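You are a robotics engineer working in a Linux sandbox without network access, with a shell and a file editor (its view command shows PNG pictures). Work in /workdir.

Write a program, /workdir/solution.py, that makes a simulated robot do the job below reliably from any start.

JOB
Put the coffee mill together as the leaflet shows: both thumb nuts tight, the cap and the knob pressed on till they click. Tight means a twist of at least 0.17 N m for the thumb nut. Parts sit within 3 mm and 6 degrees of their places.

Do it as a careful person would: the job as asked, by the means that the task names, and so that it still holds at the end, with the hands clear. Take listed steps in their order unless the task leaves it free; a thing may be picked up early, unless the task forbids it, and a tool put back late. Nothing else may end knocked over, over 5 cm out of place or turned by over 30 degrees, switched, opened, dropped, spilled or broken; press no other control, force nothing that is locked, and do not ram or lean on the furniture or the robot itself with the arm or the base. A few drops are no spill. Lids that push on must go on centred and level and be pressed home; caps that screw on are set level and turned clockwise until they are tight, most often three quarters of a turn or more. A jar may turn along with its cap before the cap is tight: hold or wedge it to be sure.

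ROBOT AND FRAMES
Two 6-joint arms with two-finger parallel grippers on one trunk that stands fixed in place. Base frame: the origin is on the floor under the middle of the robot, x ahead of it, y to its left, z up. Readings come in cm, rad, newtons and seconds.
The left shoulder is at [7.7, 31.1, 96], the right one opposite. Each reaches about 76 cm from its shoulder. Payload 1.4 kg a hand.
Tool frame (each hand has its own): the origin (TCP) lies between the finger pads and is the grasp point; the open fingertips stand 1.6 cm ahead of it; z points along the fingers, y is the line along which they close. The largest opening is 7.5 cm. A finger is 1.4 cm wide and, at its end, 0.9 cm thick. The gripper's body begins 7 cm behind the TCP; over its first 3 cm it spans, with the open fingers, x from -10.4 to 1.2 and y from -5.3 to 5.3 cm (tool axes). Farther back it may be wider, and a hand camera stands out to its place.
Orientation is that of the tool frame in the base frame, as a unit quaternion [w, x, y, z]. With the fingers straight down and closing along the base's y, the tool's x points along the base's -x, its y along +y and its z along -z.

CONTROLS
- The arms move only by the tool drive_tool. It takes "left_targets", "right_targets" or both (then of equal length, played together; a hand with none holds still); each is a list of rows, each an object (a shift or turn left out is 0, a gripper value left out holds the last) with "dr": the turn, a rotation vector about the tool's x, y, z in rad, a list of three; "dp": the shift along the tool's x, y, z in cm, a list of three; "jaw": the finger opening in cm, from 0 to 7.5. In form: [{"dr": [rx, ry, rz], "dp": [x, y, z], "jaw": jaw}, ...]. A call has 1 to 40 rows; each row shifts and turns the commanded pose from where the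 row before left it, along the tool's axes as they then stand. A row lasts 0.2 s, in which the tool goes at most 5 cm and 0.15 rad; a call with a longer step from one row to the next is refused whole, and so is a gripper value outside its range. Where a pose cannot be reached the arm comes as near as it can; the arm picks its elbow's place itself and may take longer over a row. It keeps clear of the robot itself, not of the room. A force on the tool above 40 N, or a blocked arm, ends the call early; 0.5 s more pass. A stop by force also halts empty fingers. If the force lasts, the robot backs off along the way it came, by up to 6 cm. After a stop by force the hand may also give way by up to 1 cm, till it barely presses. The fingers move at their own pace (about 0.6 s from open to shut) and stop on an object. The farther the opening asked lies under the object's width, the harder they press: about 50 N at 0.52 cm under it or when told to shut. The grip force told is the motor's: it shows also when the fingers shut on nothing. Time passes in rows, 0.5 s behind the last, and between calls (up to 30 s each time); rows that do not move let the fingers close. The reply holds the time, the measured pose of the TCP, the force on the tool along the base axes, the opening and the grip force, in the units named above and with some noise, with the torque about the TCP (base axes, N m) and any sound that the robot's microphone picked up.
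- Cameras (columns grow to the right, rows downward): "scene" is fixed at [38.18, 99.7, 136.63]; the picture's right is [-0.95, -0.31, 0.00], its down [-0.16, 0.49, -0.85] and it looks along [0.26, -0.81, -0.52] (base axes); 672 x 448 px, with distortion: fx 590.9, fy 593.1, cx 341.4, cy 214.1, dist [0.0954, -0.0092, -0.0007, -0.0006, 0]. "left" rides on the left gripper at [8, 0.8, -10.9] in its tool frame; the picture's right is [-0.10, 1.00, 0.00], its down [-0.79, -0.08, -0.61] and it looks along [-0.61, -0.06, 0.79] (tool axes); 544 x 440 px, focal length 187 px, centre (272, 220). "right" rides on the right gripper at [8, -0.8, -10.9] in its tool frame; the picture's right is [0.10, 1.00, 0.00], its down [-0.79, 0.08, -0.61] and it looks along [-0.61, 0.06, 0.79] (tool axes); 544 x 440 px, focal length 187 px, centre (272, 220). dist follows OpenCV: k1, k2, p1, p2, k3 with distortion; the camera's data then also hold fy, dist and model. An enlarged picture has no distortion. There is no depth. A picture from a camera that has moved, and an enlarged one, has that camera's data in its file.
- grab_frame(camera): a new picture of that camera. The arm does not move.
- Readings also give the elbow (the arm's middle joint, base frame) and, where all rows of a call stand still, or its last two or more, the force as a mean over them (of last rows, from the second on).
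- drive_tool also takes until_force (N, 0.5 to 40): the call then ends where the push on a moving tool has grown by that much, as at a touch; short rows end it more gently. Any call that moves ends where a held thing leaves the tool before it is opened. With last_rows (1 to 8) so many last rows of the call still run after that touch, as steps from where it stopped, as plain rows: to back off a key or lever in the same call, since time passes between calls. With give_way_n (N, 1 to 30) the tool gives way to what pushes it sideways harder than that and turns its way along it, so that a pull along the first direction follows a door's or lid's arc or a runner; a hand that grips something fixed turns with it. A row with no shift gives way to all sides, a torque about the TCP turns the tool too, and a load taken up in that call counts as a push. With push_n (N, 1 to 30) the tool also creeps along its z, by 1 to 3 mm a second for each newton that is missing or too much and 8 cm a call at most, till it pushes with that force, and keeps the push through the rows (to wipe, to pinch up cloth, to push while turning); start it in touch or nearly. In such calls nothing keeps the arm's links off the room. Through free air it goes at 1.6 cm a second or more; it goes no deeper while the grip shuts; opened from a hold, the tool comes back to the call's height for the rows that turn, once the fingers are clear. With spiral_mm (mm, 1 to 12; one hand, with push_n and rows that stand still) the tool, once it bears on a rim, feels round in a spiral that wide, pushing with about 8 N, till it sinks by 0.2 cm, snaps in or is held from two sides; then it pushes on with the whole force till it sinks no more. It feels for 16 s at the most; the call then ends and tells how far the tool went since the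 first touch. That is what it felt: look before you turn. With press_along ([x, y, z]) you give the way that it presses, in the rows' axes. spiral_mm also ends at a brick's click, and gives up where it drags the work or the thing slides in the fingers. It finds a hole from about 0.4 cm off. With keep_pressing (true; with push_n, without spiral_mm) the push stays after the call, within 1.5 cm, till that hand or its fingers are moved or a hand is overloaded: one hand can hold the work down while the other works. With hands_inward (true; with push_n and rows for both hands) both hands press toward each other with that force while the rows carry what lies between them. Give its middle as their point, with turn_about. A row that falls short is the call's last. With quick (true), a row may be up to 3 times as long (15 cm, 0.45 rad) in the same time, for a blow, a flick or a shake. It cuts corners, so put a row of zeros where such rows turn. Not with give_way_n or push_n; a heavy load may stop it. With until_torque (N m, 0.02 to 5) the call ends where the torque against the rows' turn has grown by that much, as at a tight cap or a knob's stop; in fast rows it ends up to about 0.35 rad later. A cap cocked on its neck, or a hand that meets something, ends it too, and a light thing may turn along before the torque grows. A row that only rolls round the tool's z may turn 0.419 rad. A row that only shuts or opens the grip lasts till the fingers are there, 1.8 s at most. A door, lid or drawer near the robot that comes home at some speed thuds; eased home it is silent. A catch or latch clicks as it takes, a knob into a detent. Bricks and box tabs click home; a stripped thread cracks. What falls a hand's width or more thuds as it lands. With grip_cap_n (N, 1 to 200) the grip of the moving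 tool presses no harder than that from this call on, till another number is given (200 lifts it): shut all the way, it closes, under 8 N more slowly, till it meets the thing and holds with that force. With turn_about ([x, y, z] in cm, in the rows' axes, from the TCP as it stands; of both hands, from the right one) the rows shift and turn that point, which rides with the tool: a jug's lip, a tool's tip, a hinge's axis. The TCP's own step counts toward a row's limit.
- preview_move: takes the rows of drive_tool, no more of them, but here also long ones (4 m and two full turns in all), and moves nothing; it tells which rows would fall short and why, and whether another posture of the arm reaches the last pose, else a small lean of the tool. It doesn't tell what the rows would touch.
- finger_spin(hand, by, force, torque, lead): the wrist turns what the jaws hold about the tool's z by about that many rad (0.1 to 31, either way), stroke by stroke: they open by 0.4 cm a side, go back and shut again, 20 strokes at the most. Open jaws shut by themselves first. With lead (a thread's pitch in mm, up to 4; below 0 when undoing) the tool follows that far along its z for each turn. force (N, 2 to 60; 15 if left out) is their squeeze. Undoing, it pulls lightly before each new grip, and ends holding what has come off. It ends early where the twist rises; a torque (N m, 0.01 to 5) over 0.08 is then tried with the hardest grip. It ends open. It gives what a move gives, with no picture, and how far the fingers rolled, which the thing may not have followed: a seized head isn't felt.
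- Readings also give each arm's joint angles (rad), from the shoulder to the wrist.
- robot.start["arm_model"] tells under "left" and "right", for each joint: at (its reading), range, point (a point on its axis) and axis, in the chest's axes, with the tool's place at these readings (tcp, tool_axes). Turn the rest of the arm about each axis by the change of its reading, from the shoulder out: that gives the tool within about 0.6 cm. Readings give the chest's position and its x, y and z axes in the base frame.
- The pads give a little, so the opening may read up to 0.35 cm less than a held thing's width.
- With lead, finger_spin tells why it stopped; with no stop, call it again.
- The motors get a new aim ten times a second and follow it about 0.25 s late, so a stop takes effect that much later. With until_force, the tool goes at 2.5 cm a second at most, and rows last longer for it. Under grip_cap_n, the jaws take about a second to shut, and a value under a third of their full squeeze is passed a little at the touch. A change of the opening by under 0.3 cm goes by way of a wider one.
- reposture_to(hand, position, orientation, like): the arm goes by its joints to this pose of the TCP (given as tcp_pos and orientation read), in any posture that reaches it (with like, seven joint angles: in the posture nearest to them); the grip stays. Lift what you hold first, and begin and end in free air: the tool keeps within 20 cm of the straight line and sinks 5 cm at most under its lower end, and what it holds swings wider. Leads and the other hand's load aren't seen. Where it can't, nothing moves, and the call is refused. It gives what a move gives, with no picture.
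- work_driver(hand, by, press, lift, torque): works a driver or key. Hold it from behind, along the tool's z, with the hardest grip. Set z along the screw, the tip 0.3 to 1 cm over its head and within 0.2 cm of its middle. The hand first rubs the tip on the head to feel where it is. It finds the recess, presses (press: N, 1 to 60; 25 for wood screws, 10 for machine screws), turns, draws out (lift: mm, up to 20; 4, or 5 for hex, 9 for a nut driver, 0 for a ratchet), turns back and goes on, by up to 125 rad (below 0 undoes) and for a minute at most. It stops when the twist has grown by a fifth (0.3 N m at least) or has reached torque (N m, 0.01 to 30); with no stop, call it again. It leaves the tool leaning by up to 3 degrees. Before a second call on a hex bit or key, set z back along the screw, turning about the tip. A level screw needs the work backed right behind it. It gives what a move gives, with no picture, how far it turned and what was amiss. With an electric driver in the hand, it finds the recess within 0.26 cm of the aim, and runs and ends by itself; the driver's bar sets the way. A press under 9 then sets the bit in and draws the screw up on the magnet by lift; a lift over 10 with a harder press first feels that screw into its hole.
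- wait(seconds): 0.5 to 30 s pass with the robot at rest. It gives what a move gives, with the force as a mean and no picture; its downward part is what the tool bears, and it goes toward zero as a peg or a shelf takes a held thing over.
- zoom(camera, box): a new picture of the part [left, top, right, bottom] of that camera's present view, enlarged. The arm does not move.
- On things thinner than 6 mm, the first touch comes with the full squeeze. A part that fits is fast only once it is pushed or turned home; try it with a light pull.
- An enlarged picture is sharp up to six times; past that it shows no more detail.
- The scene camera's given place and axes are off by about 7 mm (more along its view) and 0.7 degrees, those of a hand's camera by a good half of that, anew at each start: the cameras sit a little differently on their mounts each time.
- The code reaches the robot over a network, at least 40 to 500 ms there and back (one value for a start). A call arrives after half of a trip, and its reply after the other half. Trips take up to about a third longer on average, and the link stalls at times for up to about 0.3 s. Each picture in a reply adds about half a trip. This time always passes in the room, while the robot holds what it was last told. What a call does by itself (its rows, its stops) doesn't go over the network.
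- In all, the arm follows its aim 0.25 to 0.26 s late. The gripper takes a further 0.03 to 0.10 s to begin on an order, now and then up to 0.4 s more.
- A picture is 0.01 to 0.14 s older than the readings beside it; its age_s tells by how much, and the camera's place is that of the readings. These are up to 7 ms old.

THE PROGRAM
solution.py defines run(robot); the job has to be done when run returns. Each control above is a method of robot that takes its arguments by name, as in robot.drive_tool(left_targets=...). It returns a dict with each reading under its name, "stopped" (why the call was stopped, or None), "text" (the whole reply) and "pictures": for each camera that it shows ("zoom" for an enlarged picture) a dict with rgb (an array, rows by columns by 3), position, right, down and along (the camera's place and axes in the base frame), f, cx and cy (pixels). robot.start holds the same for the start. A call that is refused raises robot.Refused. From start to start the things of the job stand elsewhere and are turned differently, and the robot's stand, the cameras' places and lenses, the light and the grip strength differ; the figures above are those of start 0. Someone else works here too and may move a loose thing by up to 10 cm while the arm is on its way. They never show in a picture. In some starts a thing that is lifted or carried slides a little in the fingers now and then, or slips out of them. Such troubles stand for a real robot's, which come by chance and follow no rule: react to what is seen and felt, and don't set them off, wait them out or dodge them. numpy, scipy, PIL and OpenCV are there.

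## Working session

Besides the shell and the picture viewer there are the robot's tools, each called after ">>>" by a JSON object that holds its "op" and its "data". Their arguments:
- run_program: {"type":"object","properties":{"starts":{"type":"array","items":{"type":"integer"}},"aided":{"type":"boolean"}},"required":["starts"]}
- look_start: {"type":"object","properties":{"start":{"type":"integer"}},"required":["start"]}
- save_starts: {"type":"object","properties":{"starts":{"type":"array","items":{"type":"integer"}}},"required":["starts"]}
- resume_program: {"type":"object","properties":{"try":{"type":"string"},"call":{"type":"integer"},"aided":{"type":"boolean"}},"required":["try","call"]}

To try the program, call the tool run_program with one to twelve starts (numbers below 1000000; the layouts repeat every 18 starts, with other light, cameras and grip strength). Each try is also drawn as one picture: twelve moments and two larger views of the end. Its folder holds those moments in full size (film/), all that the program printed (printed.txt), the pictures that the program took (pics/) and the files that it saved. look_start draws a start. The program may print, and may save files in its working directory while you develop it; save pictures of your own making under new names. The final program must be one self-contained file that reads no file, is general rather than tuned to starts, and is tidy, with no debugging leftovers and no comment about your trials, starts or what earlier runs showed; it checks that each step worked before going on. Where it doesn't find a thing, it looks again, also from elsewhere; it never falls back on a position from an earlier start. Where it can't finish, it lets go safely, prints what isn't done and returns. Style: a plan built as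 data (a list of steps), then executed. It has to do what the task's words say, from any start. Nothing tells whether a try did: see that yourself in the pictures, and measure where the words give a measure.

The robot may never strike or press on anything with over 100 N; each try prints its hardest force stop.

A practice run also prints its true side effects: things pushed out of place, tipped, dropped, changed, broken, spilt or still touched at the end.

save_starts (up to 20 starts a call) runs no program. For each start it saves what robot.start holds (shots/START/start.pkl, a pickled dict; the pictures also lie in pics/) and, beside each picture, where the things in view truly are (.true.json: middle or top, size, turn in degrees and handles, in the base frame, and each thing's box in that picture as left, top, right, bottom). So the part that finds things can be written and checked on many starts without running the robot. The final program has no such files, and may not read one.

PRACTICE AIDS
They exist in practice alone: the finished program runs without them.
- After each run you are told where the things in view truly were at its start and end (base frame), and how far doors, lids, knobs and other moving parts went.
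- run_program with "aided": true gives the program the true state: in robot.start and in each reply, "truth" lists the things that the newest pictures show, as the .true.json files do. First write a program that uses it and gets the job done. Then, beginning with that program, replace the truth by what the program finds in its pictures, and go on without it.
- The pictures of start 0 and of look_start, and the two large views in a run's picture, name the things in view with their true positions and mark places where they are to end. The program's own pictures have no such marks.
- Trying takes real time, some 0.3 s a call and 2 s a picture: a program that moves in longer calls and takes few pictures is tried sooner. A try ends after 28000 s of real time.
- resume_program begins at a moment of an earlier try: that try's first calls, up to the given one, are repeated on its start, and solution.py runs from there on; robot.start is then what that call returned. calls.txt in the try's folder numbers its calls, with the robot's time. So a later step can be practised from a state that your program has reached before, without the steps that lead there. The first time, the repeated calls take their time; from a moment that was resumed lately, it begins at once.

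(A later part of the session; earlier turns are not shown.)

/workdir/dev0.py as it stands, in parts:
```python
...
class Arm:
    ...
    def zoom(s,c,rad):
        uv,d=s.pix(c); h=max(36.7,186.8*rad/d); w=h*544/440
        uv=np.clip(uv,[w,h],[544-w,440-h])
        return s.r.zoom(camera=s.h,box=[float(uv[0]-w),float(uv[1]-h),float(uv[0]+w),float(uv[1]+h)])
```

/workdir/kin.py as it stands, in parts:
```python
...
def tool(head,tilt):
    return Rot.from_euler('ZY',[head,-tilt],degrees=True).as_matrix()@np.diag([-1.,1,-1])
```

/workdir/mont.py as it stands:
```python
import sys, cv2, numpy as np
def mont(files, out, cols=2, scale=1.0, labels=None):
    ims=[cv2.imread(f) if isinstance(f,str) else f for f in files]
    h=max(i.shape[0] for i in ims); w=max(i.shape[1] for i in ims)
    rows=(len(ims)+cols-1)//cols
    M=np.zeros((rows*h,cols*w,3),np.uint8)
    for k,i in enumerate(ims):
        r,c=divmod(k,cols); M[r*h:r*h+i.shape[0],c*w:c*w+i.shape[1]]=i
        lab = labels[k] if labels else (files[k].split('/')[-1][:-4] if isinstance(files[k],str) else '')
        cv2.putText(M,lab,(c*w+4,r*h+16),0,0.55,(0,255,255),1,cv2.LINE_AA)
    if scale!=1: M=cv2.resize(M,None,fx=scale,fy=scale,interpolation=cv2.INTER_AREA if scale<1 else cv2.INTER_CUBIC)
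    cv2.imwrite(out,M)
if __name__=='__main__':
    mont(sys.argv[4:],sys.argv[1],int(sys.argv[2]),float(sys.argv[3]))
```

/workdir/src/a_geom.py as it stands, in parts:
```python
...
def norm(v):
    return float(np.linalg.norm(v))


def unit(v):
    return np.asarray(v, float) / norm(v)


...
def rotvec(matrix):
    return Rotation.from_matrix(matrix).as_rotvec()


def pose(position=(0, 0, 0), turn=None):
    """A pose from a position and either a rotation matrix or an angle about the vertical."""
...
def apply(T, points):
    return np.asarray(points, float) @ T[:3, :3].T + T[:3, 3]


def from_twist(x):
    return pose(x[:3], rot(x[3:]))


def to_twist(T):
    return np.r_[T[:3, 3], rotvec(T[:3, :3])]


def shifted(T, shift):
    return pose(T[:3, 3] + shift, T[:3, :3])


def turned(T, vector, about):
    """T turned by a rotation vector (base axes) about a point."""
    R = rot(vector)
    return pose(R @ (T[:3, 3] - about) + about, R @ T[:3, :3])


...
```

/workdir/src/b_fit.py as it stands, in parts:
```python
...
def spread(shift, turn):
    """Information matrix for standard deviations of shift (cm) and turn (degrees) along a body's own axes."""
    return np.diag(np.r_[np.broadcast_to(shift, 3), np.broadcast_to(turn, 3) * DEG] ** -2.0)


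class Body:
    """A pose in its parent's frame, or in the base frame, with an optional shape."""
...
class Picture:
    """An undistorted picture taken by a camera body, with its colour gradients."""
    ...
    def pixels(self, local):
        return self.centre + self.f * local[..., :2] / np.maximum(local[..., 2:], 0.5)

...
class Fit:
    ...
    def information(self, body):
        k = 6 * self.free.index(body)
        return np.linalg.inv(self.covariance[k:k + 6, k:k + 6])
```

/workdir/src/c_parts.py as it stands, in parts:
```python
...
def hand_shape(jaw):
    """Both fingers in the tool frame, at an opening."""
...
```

```bash
cd /workdir && cat > src/d_arm.py <<'E'


# ---------------------------------------------------------------- the arms

JOINTS = [0, 1, 3, 4, 5, 6]
TRAIL = np.array([0.28, 0.8, 0.55, 0.45, 0.33, 0.35]) * DEG     # by friction, each joint stays this far behind its aim
SCATTER = np.array([0.08, 0.2, 0.2, 0.2, 0.15, 0.15]) * DEG     # and comes to rest about this far off
STIFFNESS = np.array([80.0, 80.0, 80.0, 40.0, 10.0, 10.0])      # N m per rad
ELBOW_STRAIGHT = 0.24
OPEN = 7.5


class Trouble(Exception):
    """A step did not go as planned."""


def gap_between(T, target, point=None):
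    """The shift of a point riding on T and the turn, both in base axes, that bring T to the target."""
    point = T[:3, 3] if point is None else point
    return np.r_[apply(target @ inv(T), point) - point, rotvec(target[:3, :3] @ T[:3, :3].T)]


def blend(a, b, share):
    gap = share * gap_between(a, b)
    return pose(a[:3, 3] + gap[:3], rot(gap[3:]) @ a[:3, :3])


def size_of(gap, lever=20.0):
    return max(norm(gap[:3]), lever * norm(gap[3:]))


class Linkage:
    """The arm's kinematics as its motors tell them."""

    def __init__(self, model, chest):
        self.zero = np.array(model["at"])[JOINTS]
        self.limits = np.array(model["range"])[JOINTS].T
        self.limits[0, 2] = ELBOW_STRAIGHT + 0.15
        self.pivots = np.array(model["point"])[JOINTS] + chest
        self.axes = np.array([unit(model["axis"][k]) for k in JOINTS])
        self.tool = pose(np.add(model["tcp"], chest), Rotation.from_matrix(np.transpose(model["tool_axes"])).as_matrix())

    def forward(self, q):
        """The tool's pose, and its Jacobian about the TCP in base axes."""
        T, pivots, axes = np.eye(4), [], []
        for pivot, axis, angle in zip(self.pivots, self.axes, q - self.zero):
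            pivots.append(T[:3, :3] @ pivot + T[:3, 3])
            axes.append(T[:3, :3] @ axis)
            R = rot(axis * angle)
            T = T @ pose(pivot - R @ pivot, R)
        T = T @ self.tool
        return T, np.c_[np.cross(axes, T[:3, 3] - np.array(pivots)), axes].T

    def ease(self, q):
        """The least angle that a joint has left before its limit."""
        return float(min((q - self.limits[0]).min(), (self.limits[1] - q).min()))


class Calibration:
    """Learns from pictures how the tool's true pose differs from the one that the motors tell.

    A Kalman filter over the arm's footing, its joints' offsets and play, the tool's seat, and a local rest that fades.
    """

    PIVOT = np.array([45.0, 0.0, 85.0])
    LOCAL = np.r_[[0.12] * 3, [0.17 * DEG] * 3]

    def __init__(self, linkage):
        self.linkage = linkage
        self.state = np.zeros(30)
        self.covariance = np.diag(np.r_[2, 2, 1, np.array([0.7, 1.2, 3, 0.5, 1, 1.5, 2.3, 1.5, 2.8]) * DEG,
                                        np.array([0.05, 0.15, 0.1, 0.1, 0.05, 0.05]) * DEG,
                                        [0.25] * 3, [0.4 * DEG] * 3, self.LOCAL] ** 2)

    def predict(self, q, slack=0.0):
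        footing, offsets, play, seat, local = self.state.reshape(5, 6)
        T, J = self.linkage.forward(q + offsets + play * slack)
        T = shifted(turned(T @ from_twist(seat), footing[3:], self.PIVOT), footing[:3] + local[:3])
        return turned(T, local[3:], T[:3, 3]), J

    def features(self, q, slack):
        """How the tool's pose, along its own axes, depends on the state."""
        T, J = self.predict(q, slack)
        footing, back = np.eye(6), np.kron(np.eye(2), T[:3, :3].T)
        footing[:3, 3:] = np.cross(np.eye(3), T[:3, 3] - self.PIVOT).T
        return np.hstack([back @ footing, back @ J, back @ (J * slack), np.eye(6), back])

    def doubt(self, q, slack):
        F = self.features(q, slack)
        return F @ self.covariance @ F.T + np.linalg.inv(spread(0.02, 0.04))

    def fade(self, distance):
        keep = np.r_[np.ones(24), np.full(6, math.exp(-distance / 25))]
        self.state *= keep
        self.covariance = self.covariance * np.outer(keep, keep) + np.diag((1 - keep ** 2) * np.r_[np.zeros(24), self.LOCAL] ** 2)

    def learn(self, q, slack, seen, covariance):
        doubt = self.doubt(q, slack)
        gain = self.covariance @ self.features(q, slack).T @ np.linalg.inv(doubt)
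        self.covariance = self.covariance - gain @ (doubt - covariance) @ gain.T
        for _ in range(2):
            self.state += gain @ to_twist(inv(self.predict(q, slack)[0]) @ seen)


class Arm:
    """One arm with its hand and camera. All poses that it takes and tells are true ones, not those of the motors."""

    def __init__(self, robot, side):
        self.robot, self.side, self.other, self.held = robot, side, None, None
        start = robot.start
        self.linkage = Linkage(start["arm_model"][side], np.array(start["chest position"]))
        self.calibration = Calibration(self.linkage)
        self.base = self.linkage.pivots[0]
        self.tool = Body(side + " tool")
        self.fingers = Body(side + " fingers", parent=self.tool)
        self.palm = Body(side + " palm", PALM, parent=self.tool)
        self.q = self.aim = np.array(start[side + "_joint angles"])[JOINTS]
        self.sag, self.jaw = np.zeros(6), None
        self.take(start)
        self.aim = self.q.copy()
        view = start["pictures"][side]
        axes = Rotation.from_matrix(np.c_[view["right"], view["down"], view["along"]]).as_matrix()
        self.camera = Body(side + " camera", None, inv(self.linkage.forward(self.q)[0]) @ pose(view["position"], axes), self.tool)
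        self.lens = Picture(view, self.camera)

    def take(self, reply):
        q = np.array(reply[self.side + "_joint angles"])[JOINTS]
        T, J = self.linkage.forward(q)
        q = q + J[:3].T @ np.linalg.solve(J[:3] @ J[:3].T + 200 * np.eye(3), reply[self.side + "_tcp_pos"] - T[:3, 3])
        self.calibration.fade(size_of(J @ (q - self.q)))
        self.q = q
        self.force = np.array(reply[self.side + "_wrist_force"])
        self.torque = np.array(reply[self.side + "_ft_torque"])
        jaw = float(np.clip(reply[self.side + "_grip_width"], 0, OPEN))
        if self.jaw is None or abs(jaw - self.jaw) > 0.06:
            self.jaw, self.fingers.shape = jaw, hand_shape(jaw)
        self.tool.T = self.calibration.predict(q, self.slack)[0]

    @property
    def T(self):
        return self.tool.T

    @property
    def lag(self):
        return self.aim - self.q - self.sag

    @property
    def slack(self):
        return np.clip(self.lag / TRAIL, -1, 1)

    def azimuth(self, point):
        return math.atan2(point[1] - self.base[1], point[0] - self.base[0])

    def prior(self):
        return self.calibration.predict(self.q, self.slack)[0], np.linalg.inv(self.calibration.doubt(self.q, self.slack))

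    def learn(self, fit):
        self.calibration.learn(self.q, self.slack, self.T, np.linalg.inv(fit.information(self.tool)))
        self.tool.T = self.calibration.predict(self.q, self.slack)[0]

    def joints_for(self, target, q=None):
        """The joint angles that put the tool at the target, or None."""
        q = np.array([-self.azimuth(target[:3, 3]), 0.6, 1.3, 0.7, 1.57, 0]) if q is None else q
        weights, last = np.array([1, 1, 1, 20, 20, 20.0]), np.inf
        for _ in range(30):
            T, J = self.calibration.predict(q)
            gap, J = weights * gap_between(T, target), weights[:, None] * J
            if norm(gap) < 0.005:
                return q
            if norm(gap) > 0.995 * last:
                break
            last = norm(gap)
            change = np.linalg.solve(J.T @ J + 0.2 * np.eye(6), J.T @ gap)
            q = np.clip(q + change * min(1, 0.5 / np.abs(change).max()), *self.linkage.limits)
        return None

    def jacobian(self, point=None):
        J = self.calibration.predict(self.q)[1]
        if point is not None:
            J[:3] += np.cross(J[3:].T, point - self.T[:3, 3]).T
        return J

    def play(self, aims, jaw=None, rest=0, **options):
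        """Gives the motors these joint aims, one a row."""
        rows, here = [], self.linkage.forward(self.aim)[0]
        for aim in aims:
            there, first = self.linkage.forward(aim)[0], here
            count = int(size_of(gap_between(here, there), 33) / 4.8) + 1
            for k in range(count):
                step = blend(first, there, (k + 1) / count)
                twist = to_twist(inv(here) @ step)
                rows.append({"dp": twist[:3].tolist(), "dr": twist[3:].tolist()})
                here = step
            self.aim = aim
        rows += [{"dp": [0, 0, 0]} for _ in range(rest if rows else max(rest, 1))]
        if jaw is not None:
            rows[0]["jaw"] = float(np.clip(jaw, 0, OPEN))
        for first in range(0, len(rows), 40):
            reply = self.robot.drive_tool(**{self.side + "_targets": rows[first:first + 40]}, **options)
            self.take(reply)
            self.other.take(reply)
            if reply["stopped"] or "out of reach" in reply["text"]:
                self.aim = self.q + self.sag
                raise Trouble(f"the {self.side} arm stopped: {reply['stopped'] or 'out of reach'}")
        return reply

    def follow(self, poses, jaw=None, **options):
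        """Passes through the poses, aiming ahead of each joint by what friction holds it back."""
        aims, q, mark, lead = [], self.q, self.q, np.clip(self.lag, -TRAIL, TRAIL)
        for target in poses:
            q = self.joints_for(target, q)
            if q is None:
                raise Trouble(f"the {self.side} arm does not reach that far")
            moved = np.abs(q - mark) > 0.6 * SCATTER
            lead, mark = np.where(moved, np.sign(q - mark) * TRAIL, lead), np.where(moved, q, mark)
            aims.append(q + lead + self.sag)
        return self.play(aims, jaw, **options)

    def move(self, *waypoints, step=3.0, jaw=None):
        """Straight from waypoint to waypoint, by about a step (cm) a row, easing in and out."""
        poses = []
        for a, b in zip((self.T,) + waypoints, waypoints):
            count = int(1.3 * size_of(gap_between(a, b)) / step) + 1
            shares = np.arange(1, count + 1) / count
            poses += [blend(a, b, share) for share in shares - 0.6 * np.sin(2 * math.pi * shares) / (2 * math.pi)]
        return self.follow(poses, jaw)

    def settle(self, target, side=0.12, height=0.2, turn=1.0, point=None, tries=8):
        """Nudges the fewest joints till a point on the tool is within side and height (cm) and turn (degrees) of the target."""
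        riding = apply(inv(self.T), self.T[:3, 3] if point is None else point)
        tolerance = np.r_[side, side, height, np.broadcast_to(turn, 3) * DEG]
        for attempt in range(tries + 1):
            point = apply(self.T, riding)
            gap = gap_between(self.T, target, point) / tolerance
            if max(norm(gap[:2]), np.abs(gap).max()) < 1:
                return True
            if attempt == tries:
                return False
            J = self.jacobian(point) / tolerance[:, None]
            noise, options = ((J * SCATTER) ** 2).sum(0), []
            for chosen in np.array(list(itertools.product((False, True), repeat=6))[1:]):
                change = np.zeros(6)
                change[chosen] = np.linalg.solve(J[:, chosen].T @ J[:, chosen] + np.eye(chosen.sum()) * 100, J[:, chosen].T @ gap)
                options.append((norm(gap - J @ change) ** 2 + 0.5 * noise[chosen].sum() + 0.03 * chosen.sum(), change))
            self.nudge(min(options, key=lambda option: option[0])[1])

    def nudge(self, change):
        """Moves some joints by small angles and leaves the others stuck where they are."""
        way = np.sign(change)
        lead = np.maximum(way * self.lag, 0.75 * TRAIL)
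        return self.play([np.where(way, self.q + self.sag + change + way * lead, self.aim)])

    def open(self, width=OPEN):
        self.play([], width)

    def shut(self, force):
        self.play([], 0, grip_cap_n=force)
        return self.jaw

    def picture(self, point=None, radius=0.0):
        """The camera's whole view, or an enlargement of what lies within a radius of a point."""
        if point is None:
            return Picture(self.robot.grab_frame(camera=self.side)["pictures"][self.side], self.camera)
        local, size = apply(inv(self.camera.world), point), self.lens.size
        half = size / 2 * np.clip(2 * self.lens.f * radius / max(local[2], 1.0) / size[1], 1 / 6, 1)
        middle = np.clip(self.lens.pixels(local), half, size - half)
        reply = self.robot.zoom(camera=self.side, box=np.r_[middle - half, middle + half].tolist())
        return Picture(reply["pictures"]["zoom"], self.camera)
E
python - <<'E'
import cv2,glob,numpy as np,sys
sys.path.insert(0,'/workdir')
from mont import mont
mont([cv2.imread(glob.glob(f'/workdir/shots/{i}/pics/*left.png')[0])[::-1,::-1][220:].copy() for i in range(18)],'/workdir/v/a.png',4,.75,[str(i) for i in range(18)])
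E
```

```text
(no output)
```

View /workdir/v/a.png

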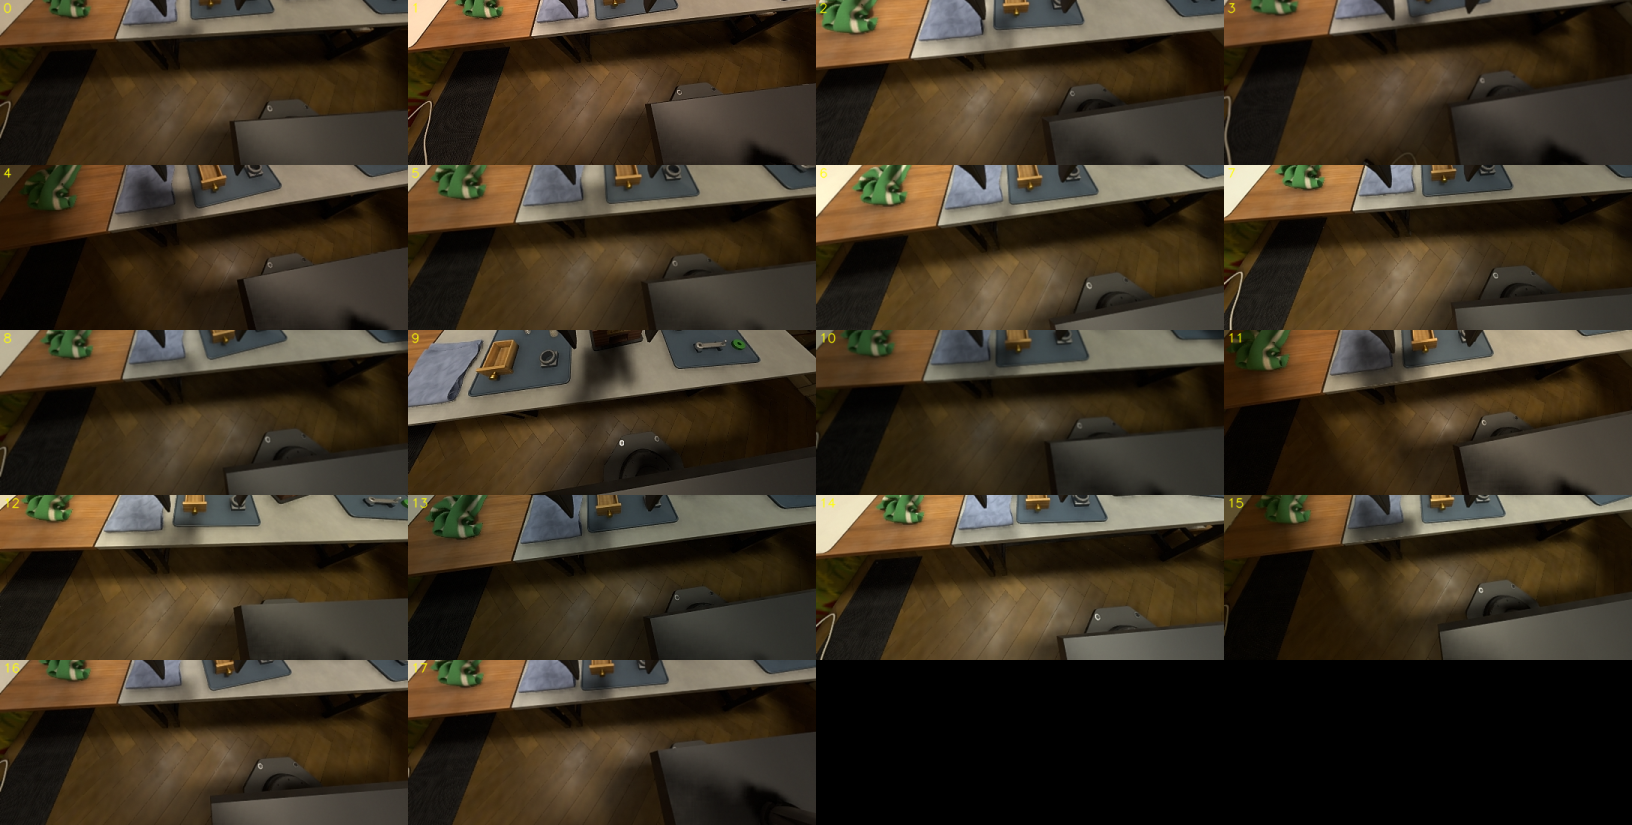

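>>> {"op": "run_program", "data": {"starts": [3,6,14,17]}}

```text
start 3: the program ran to its end; ended at 87 s after 30 calls; force stops 0; side effects: none; picture: runs/009_start3/film.png
truly, at the start (base frame, cm): coffee mill middle [53.0, 9.3, 79.6], turned -89.0 degrees; grounds cup middle [45.9, 43.7, 76.6], turned -85.0 degrees; mill spindle middle [65.4, 31.9, 81.4], turned -85.0 degrees; cone burr middle [55.9, 31.1, 76.3], turned -85.0 degrees; coil spring middle [57.1, 40.2, 75.7], turned -85.0 degrees; ring burr middle [46.0, 30.2, 76.0], turned -85.0 degrees; bean hopper middle [64.4, -13.8, 77.2], turned -87.0 degrees; hopper cover middle [54.2, -9.2, 75.5], turned -87.0 degrees; setting ring middle [44.9, -25.9, 75.1], turned -87.0 degrees; mill crank middle [44.5, -16.2, 76.8], turned -87.0 degrees; thumb nut middle [63.0, 47.3, 75.3], turned -85.0 degrees; thumb nut middle [63.6, 40.8, 75.3], turned -85.0 degrees; spindle cap middle [54.5, -16.7, 75.3], turned -87.0 degrees; crank knob middle [54.8, -23.7, 76.3], turned -87.0 degrees; crank tray middle [54.5, -16.2, 74.9], turned -87.0 degrees; duster middle [47.4, 62.4, 74.7]
truly, at the end (base frame, cm): coffee mill middle [53.0, 9.3, 79.6], turned -89.0 degrees; grounds cup middle [45.9, 43.7, 76.6], turned -85.0 degrees; mill spindle middle [65.4, 31.9, 81.4], turned -85.0 degrees; cone burr middle [55.9, 31.1, 76.3], turned -85.0 degrees; coil spring middle [57.1, 40.2, 75.7], turned -85.0 degrees; ring burr middle [46.0, 30.2, 76.0], turned -85.0 degrees; bean hopper middle [64.4, -13.8, 77.2], turned -87.0 degrees; hopper cover middle [54.2, -9.2, 75.5], turned -87.0 degrees; setting ring middle [44.9, -25.9, 75.1], turned -87.0 degrees; mill crank middle [44.5, -16.2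, 76.8], turned -87.0 degrees; thumb nut middle [63.0, 47.3, 75.3], turned -85.0 degrees; thumb nut middle [63.6, 40.8, 75.3], turned -85.0 degrees; spindle cap middle [54.5, -16.7, 75.3], turned -87.0 degrees; crank knob middle [54.8, -23.7, 76.3], turned -87.0 degrees; crank tray middle [54.5, -16.2, 74.9], turned -87.0 degrees; burr tray middle [53.8, 37.9, 75.1], turned -85.0 degrees

start 6: the program ran to its end; ended at 87 s after 30 calls; force stops 0; side effects: none; picture: runs/009_start6/film.png
truly, at the start (base frame, cm): coffee mill middle [54.9, 4.8, 79.6], turned -117.0 degrees; grounds cup middle [46.3, 41.3, 76.6], turned -91.0 degrees; mill spindle middle [64.4, 27.6, 81.4], turned -91.0 degrees; cone burr middle [54.9, 27.7, 76.3], turned -91.0 degrees; coil spring middle [57.0, 36.7, 75.7], turned -91.0 degrees; ring burr middle [44.9, 27.8, 76.0], turned -91.0 degrees; bean hopper middle [64.4, -20.1, 77.2], turned -85.0 degrees; hopper cover middle [54.0, -16.0, 75.5], turned -85.0 degrees; setting ring middle [45.5, -33.1, 75.1], turned -85.0 degrees; mill crank middle [44.7, -23.4, 76.8], turned -85.0 degrees; thumb nut middle [63.6, 43.1, 75.3], turned -91.0 degrees; thumb nut middle [63.5, 36.6, 75.3], turned -91.0 degrees; spindle cap middle [54.7, -23.5, 75.3], turned -85.0 degrees; crank knob middle [55.3, -30.5, 76.3], turned -85.0 degrees; duster middle [47.4, 57.4, 74.7]; burr tray middle [53.5, 34.7, 75.1], turned -91.0 degrees
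truly, at the end (base frame, cm): coffee mill middle [54.9, 4.8, 79.6], turned -117.0 degrees; grounds cup middle [46.3, 41.3, 76.6], turned -91.0 degrees; mill spindle middle [64.4, 27.6, 81.4], turned -91.0 degrees; cone burr middle [54.9, 27.7, 76.3], turned -91.0 degrees; coil spring middle [57.0, 36.7, 75.7], turned -91.0 degrees; ring burr middle [44.9, 27.8, 76.0], turned -91.0 degrees; bean hopper middle [64.4, -20.1, 77.2], turned -85.0 degrees; hopper cover middle [54.0, -16.0, 75.5], turned -85.0 degrees; setting ring middle [45.5, -33.1, 75.1], turned -85.0 degrees; mill crank middle [44.7, -23.4, 76.8], turned -85.0 degrees; thumb nut middle [63.6, 43.1, 75.3], turned -91.0 degrees; thumb nut middle [63.5, 36.6, 75.3], turned -91.0 degrees; spindle cap middle [54.7, -23.5, 75.3], turned -85.0 degrees; crank knob middle [55.3, -30.5, 76.3], turned -85.0 degrees; crank tray middle [54.7, -23.0, 74.9], turned -85.0 degrees; burr tray middle [53.5, 34.7, 75.1], turned -91.0 degrees

start 14: the program ran to its end; ended at 16 s after 9 calls; force stops 0; side effects: none; picture: runs/009_start14/film.png
truly, at the start (base frame, cm): coffee mill middle [52.6, 8.5, 79.6], turned -91.0 degrees; grounds cup middle [47.4, 41.7, 76.6], turned -94.0 degrees; mill spindle middle [64.8, 27.0, 81.4], turned -94.0 degrees; cone burr middle [55.4, 27.6, 76.3], turned -94.0 degrees; coil spring middle [58.0, 36.4, 75.7], turned -94.0 degrees; ring burr middle [45.4, 28.3, 76.0], turned -94.0 degrees; bean hopper middle [66.7, -22.3, 77.2], turned -106.0 degrees; hopper cover middle [58.5, -14.7, 75.5], turned -106.0 degrees; setting ring middle [44.3, -27.4, 75.1], turned -106.0 degrees; mill crank middle [47.1, -18.1, 76.8], turned -106.0 degrees; thumb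 nut middle [64.9, 42.5, 75.3], turned -94.0 degrees; thumb nut middle [64.4, 36.0, 75.3], turned -94.0 degrees; spindle cap middle [56.4, -21.9, 75.3], turned -106.0 degrees; crank knob middle [54.4, -28.6, 76.3], turned -106.0 degrees; duster middle [47.4, 57.4, 74.7]; burr tray middle [54.3, 34.7, 75.1], turned -94.0 degrees
truly, at the end (base frame, cm): coffee mill middle [52.6, 8.5, 79.6], turned -91.0 degrees; grounds cup middle [47.4, 41.7, 76.6], turned -94.0 degrees; mill spindle middle [64.8, 27.0, 81.4], turned -94.0 degrees; cone burr middle [55.4, 27.6, 76.3], turned -94.0 degrees; coil spring middle [58.0, 36.4, 75.7], turned -94.0 degrees; ring burr middle [45.4, 28.3, 76.0], turned -94.0 degrees; bean hopper middle [66.7, -22.3, 77.2], turned -106.0 degrees; hopper cover middle [58.5, -14.7, 75.5], turned -106.0 degrees; setting ring middle [44.3, -27.4, 75.1], turned -106.0 degrees; mill crank middle [47.1, -18.1, 76.8], turned -106.0 degrees; thumb nut middle [64.9, 42.5, 75.3], turned -94.0 degrees; thumb nut middle [64.4, 36.0, 75.3], turned -94.0 degrees; spindle cap middle [56.4, -21.9, 75.3], turned -106.0 degrees; crank knob middle [54.4, -28.6, 76.3], turned -106.0 degrees; crank tray middle [56.5, -21.4, 74.9], turned -106.0 degrees; burr tray middle [54.3, 34.7, 75.1], turned -94.0 degrees
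Traceback (most recent call last):
  File "solution.py", line 1135, in run
    try: _run(Proxy(robot))
         ~~~~^^^^^^^^^^^^^^
  File "solution.py", line 1045, in run
    bench.orient(arm)
    ~~~~~~~~~~~~^^^^^
  File "solution.py", line 966, in orient
    raise Trouble(f"the {arm.side} camera does not make out the mill and the trays")
<run_path>.Trouble: the left camera does not make out the mill and the trays

start 17: the program ran to its end; ended at 86 s after 31 calls; force stops 0; side effects: none; picture: runs/009_start17/film.png
truly, at the start (base frame, cm): coffee mill middle [50.2, 20.1, 79.6], turned -79.0 degrees; grounds cup middle [41.3, 51.4, 76.6], turned -91.0 degrees; mill spindle middle [59.5, 37.7, 81.4], turned -91.0 degrees; cone burr middle [50.0, 37.8, 76.3], turned -91.0 degrees; coil spring middle [52.1, 46.8, 75.7], turned -91.0 degrees; ring burr middle [40.0, 37.9, 76.0], turned -91.0 degrees; bean hopper middle [59.0, -8.1, 77.2], turned -87.0 degrees; hopper cover middle [48.8, -3.7, 75.5], turned -87.0 degrees; setting ring middle [39.7, -20.4, 75.1], turned -87.0 degrees; mill crank middle [39.2, -10.7, 76.8], turned -87.0 degrees; thumb nut middle [58.7, 53.2, 75.3], turned -91.0 degrees; thumb nut middle [58.6, 46.7, 75.3], turned -91.0 degrees; spindle cap middle [49.2, -11.2, 75.3], turned -87.0 degrees; crank knob middle [49.6, -18.1, 76.3], turned -87.0 degrees; burr tray middle [48.6, 44.8, 75.1], turned -91.0 degrees; duster middle [42.4, 67.4, 74.7]
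truly, at the end (base frame, cm): coffee mill middle [50.2, 20.1, 79.6], turned -79.0 degrees; grounds cup middle [41.3, 51.4, 76.6], turned -91.0 degrees; mill spindle middle [59.5, 37.7, 81.4], turned -91.0 degrees; cone burr middle [50.0, 37.8, 76.3], turned -91.0 degrees; coil spring middle [52.1, 46.8, 75.7], turned -91.0 degrees; ring burr middle [40.0, 37.9, 76.0], turned -91.0 degrees; bean hopper middle [59.0, -8.1, 77.2], turned -87.0 degrees; hopper cover middle [48.8, -3.7, 75.5], turned -87.0 degrees; setting ring middle [39.7, -20.4, 75.1], turned -87.0 degrees; mill crank middle [39.2, -10.7, 76.8], turned -87.0 degrees; thumb nut middle [58.7, 53.2, 75.3], turned -91.0 degrees; thumb nut middle [58.6, 46.7, 75.3], turned -91.0 degrees; spindle cap middle [49.2, -11.2, 75.3], turned -87.0 degrees; crank knob middle [49.6, -18.1, 76.3], turned -87.0 degrees; burr tray middle [48.6, 44.8, 75.1], turned -91.0 degrees; crank tray middle [49.2, -10.7, 74.9], turned -87.0 degrees
```

```bash
cd /workdir && ls && wc -l src/*.py && cat build.py devhook.py
```

```text
G1.pkl
P1.pkl
Q1.pkl
__pycache__
build.py
cal0.pkl
cal1.pkl
cal12.pkl
cal15.pkl
cal2.pkl
cal4.pkl
cal6.pkl
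cal9.pkl
dev0.py
devhook.py
devlib.py
devmore.py
kin.py
m1.py
m10.py
m11.py
m12.py
m13.py
m2.py
m3.py
m4.py
m5.py
m6.py
m7.py
m8.py
m9.py
mont.py
pics
plot.py
runs
shapes0.py
shapes1.py
shapes2.py
shots
solution.py
src
start0
survey.pkl
truth0.pkl
v
  201 src/a_geom.py
  229 src/b_fit.py
  120 src/c_parts.py
  268 src/d_arm.py
   57 src/e_search.py
  150 src/f_bench.py
   26 src/z_run.py
 1051 total
import glob,sys
src=''.join(open(f).read() for f in sorted(glob.glob('/workdir/src/*.py')))
if len(sys.argv)>1:
    src+='\n\nDEV_ARGS=%r\n'%(sys.argv[2:],)+open('/workdir/devhook.py').read()
open('/workdir/solution.py','w').write(src)
# ======== dev hooks
import pickle, time, sys, os, traceback, builtins
np.set_printoptions(precision=2,suppress=True,linewidth=200)
_log=open('log.txt','w'); _calls=[0]; _clock=[0.]
def LOG(*a): builtins.print(f'[{_calls[0]} {_clock[0]:.0f}s]',*a,file=_log,flush=True)
def print(*a): LOG('PRINT',*a); builtins.print(*a) if not str(a[0]).startswith(' ') and os.environ.get('REPLAY') is None and _say else None
_say=False
class Proxy:
    def __init__(s,robot):
        s._r=robot; s.start=robot.start; s.Refused=robot.Refused; s._f=open('replies.pkl','wb') if not isinstance(robot,Replay) else None
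        s._keep('start',{},robot.start)
    def _keep(s,name,kw,r):
        if not s._f: return
        r=dict(r); r['pictures']={k:{**v,'rgb':cv2.imencode('.png',v['rgb'],[cv2.IMWRITE_PNG_COMPRESSION,1])[1]} for k,v in r.get('pictures',{}).items()}
        pickle.dump((name,kw,r),s._f); s._f.flush()
    def __getattr__(s,name):
        def call(**kw):
            r=getattr(s._r,name)(**kw); _calls[0]+=1; _clock[0]=r.get('clock',_clock[0]); s._keep(name,kw,r)
            extra=[l for l in r.get('text','').split('\n') if not l.startswith(('left_','right_','clock','chest')) and l.strip()]
            if name=='drive_tool' and (extra or r.get('stopped')): LOG('   TEXT',extra,r.get('stopped'))
            return r
        return call
class Replay:
    class Refused(Exception): pass
        s.f=open(path,'rb'); s.start=s.next()[2]
    def next(s):
        name,kw,r=pickle.load(s.f)
        for v in r['pictures'].values(): v['rgb']=cv2.imdecode(v['rgb'],1)
        return name,kw,r
    def __getattr__(s,name):
        def call(**kw):
            n,_,r=s.next()
            if n!=name: raise SystemExit(f'replay diverged at {_calls[0]}: wanted {name}, had {n}')
            return r
        return call
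def overlay(outlines,name,flip=True):
    pics=[]
    for o in outlines:
        if o.picture not in pics: pics.append(o.picture)
    ims=[]
    for p in pics:
        im=(255*np.clip(p.rgb[:,:,::-1]/max(60,np.quantile(p.rgb[::4,::4],.995)),0,1)**.65).astype(np.uint8).copy()
        for o in outlines:
            if o.picture is p:
                t=o.misfit(Fit.noise(o)+.3)[1]
                for (u,v),tt in zip(o.project()[1],t): cv2.circle(im,(int(u*16),int(v*16)),13,(0,255,0) if tt>.5 else (255,0,255),-1,cv2.LINE_AA,4)
        ims.append(im[::-1,::-1])
    if ims:
        os.makedirs('ov',exist_ok=True); cv2.imwrite(f'ov/{_calls[0]:04d}_{name.replace(" ","_")}.jpg',np.hstack(ims),[cv2.IMWRITE_JPEG_QUALITY,88])
_last={}
_fit_init=Fit.__init__
def _fi(s,*a,**k): _fit_init(s,*a,**k); _last['fit']=s
Fit.__init__=_fi
def hook(cls,name,after):
    if not hasattr(cls,name): return
    f=getattr(cls,name)
    def g(s,*a,**k):
        t=time.process_time(); r=f(s,*a,**k); _last['cpu']=time.process_time()-t; after(s,r,*a,**k); return r
    setattr(cls,name,g)
_learn=Arm.learn
def _l(s,fit):
    before=s.prior()[0]; seen=s.T; _learn(s,fit); g=gap_between(before,seen)
    LOG('  learn',s.side,'surprise',g[:3],g[3:]/DEG,'rest',norm(gap_between(seen,s.T)[:3]).__round__(3),{b.name:round(fit.match(b),2) for b in fit.support})
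    overlay(fit.outlines,'learn_'+s.side) if 'ov' in DEV_ARGS else None
Arm.learn=_l
hook(Arm,'play',lambda s,r,aims,*a,**k:LOG('   play',s.side,len(aims),'at',s.T[:3,3],'lag',s.lag/DEG,'F',s.force,'M',s.torque,'jaw',s.jaw))
hook(Arm,'settle',lambda s,r,target,*a,**k:LOG('  settle',r,gap_between(s.T,target,k.get('point'))*[1,1,1,57.3,57.3,57.3]))
hook(Bench,'place_camera',lambda s,r,arm:LOG('camera',arm.side,arm.camera.T[:3,3],round(_last['fit'].match(arm.fingers),2)))
hook(Bench,'find_part',lambda s,r,arm,kind,*a,**k:LOG('find',kind.name,None if r is None else r.place,'cpu %.1f'%_last['cpu']))
def _ex(s,r,arm,part,*a,**k):
    f=_last['fit']; 
    if not f.outlines: return
    p=f.outlines[-1].picture; pts=apply(part.world,part.kind.skin); pts=pts[~part.shape.hides(apply(inv(part.world),p.camera.place),part.kind.skin)]
    LOG('  examine',part.name,round(r,2),part.place,round(yaw_of(part.world)/DEG,1),'hue',np.median(hues(p.read(p.smooth,p.project(pts)[None])[0]),axis=0)); overlay(f.outlines,'examine_'+part.name)
hook(Bench,'examine',_ex)
exec(open('/workdir/devmore.py').read())
_run=run
def run(robot):
    t=time.process_time()
    try: _run(Proxy(robot))
    except Exception: LOG(traceback.format_exc()); builtins.print(traceback.format_exc()[-600:])
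    LOG('cpu',time.process_time()-t)
if __name__=='__main__' and os.environ.get('REPLAY'): run(Replay(os.environ['REPLAY']))
```

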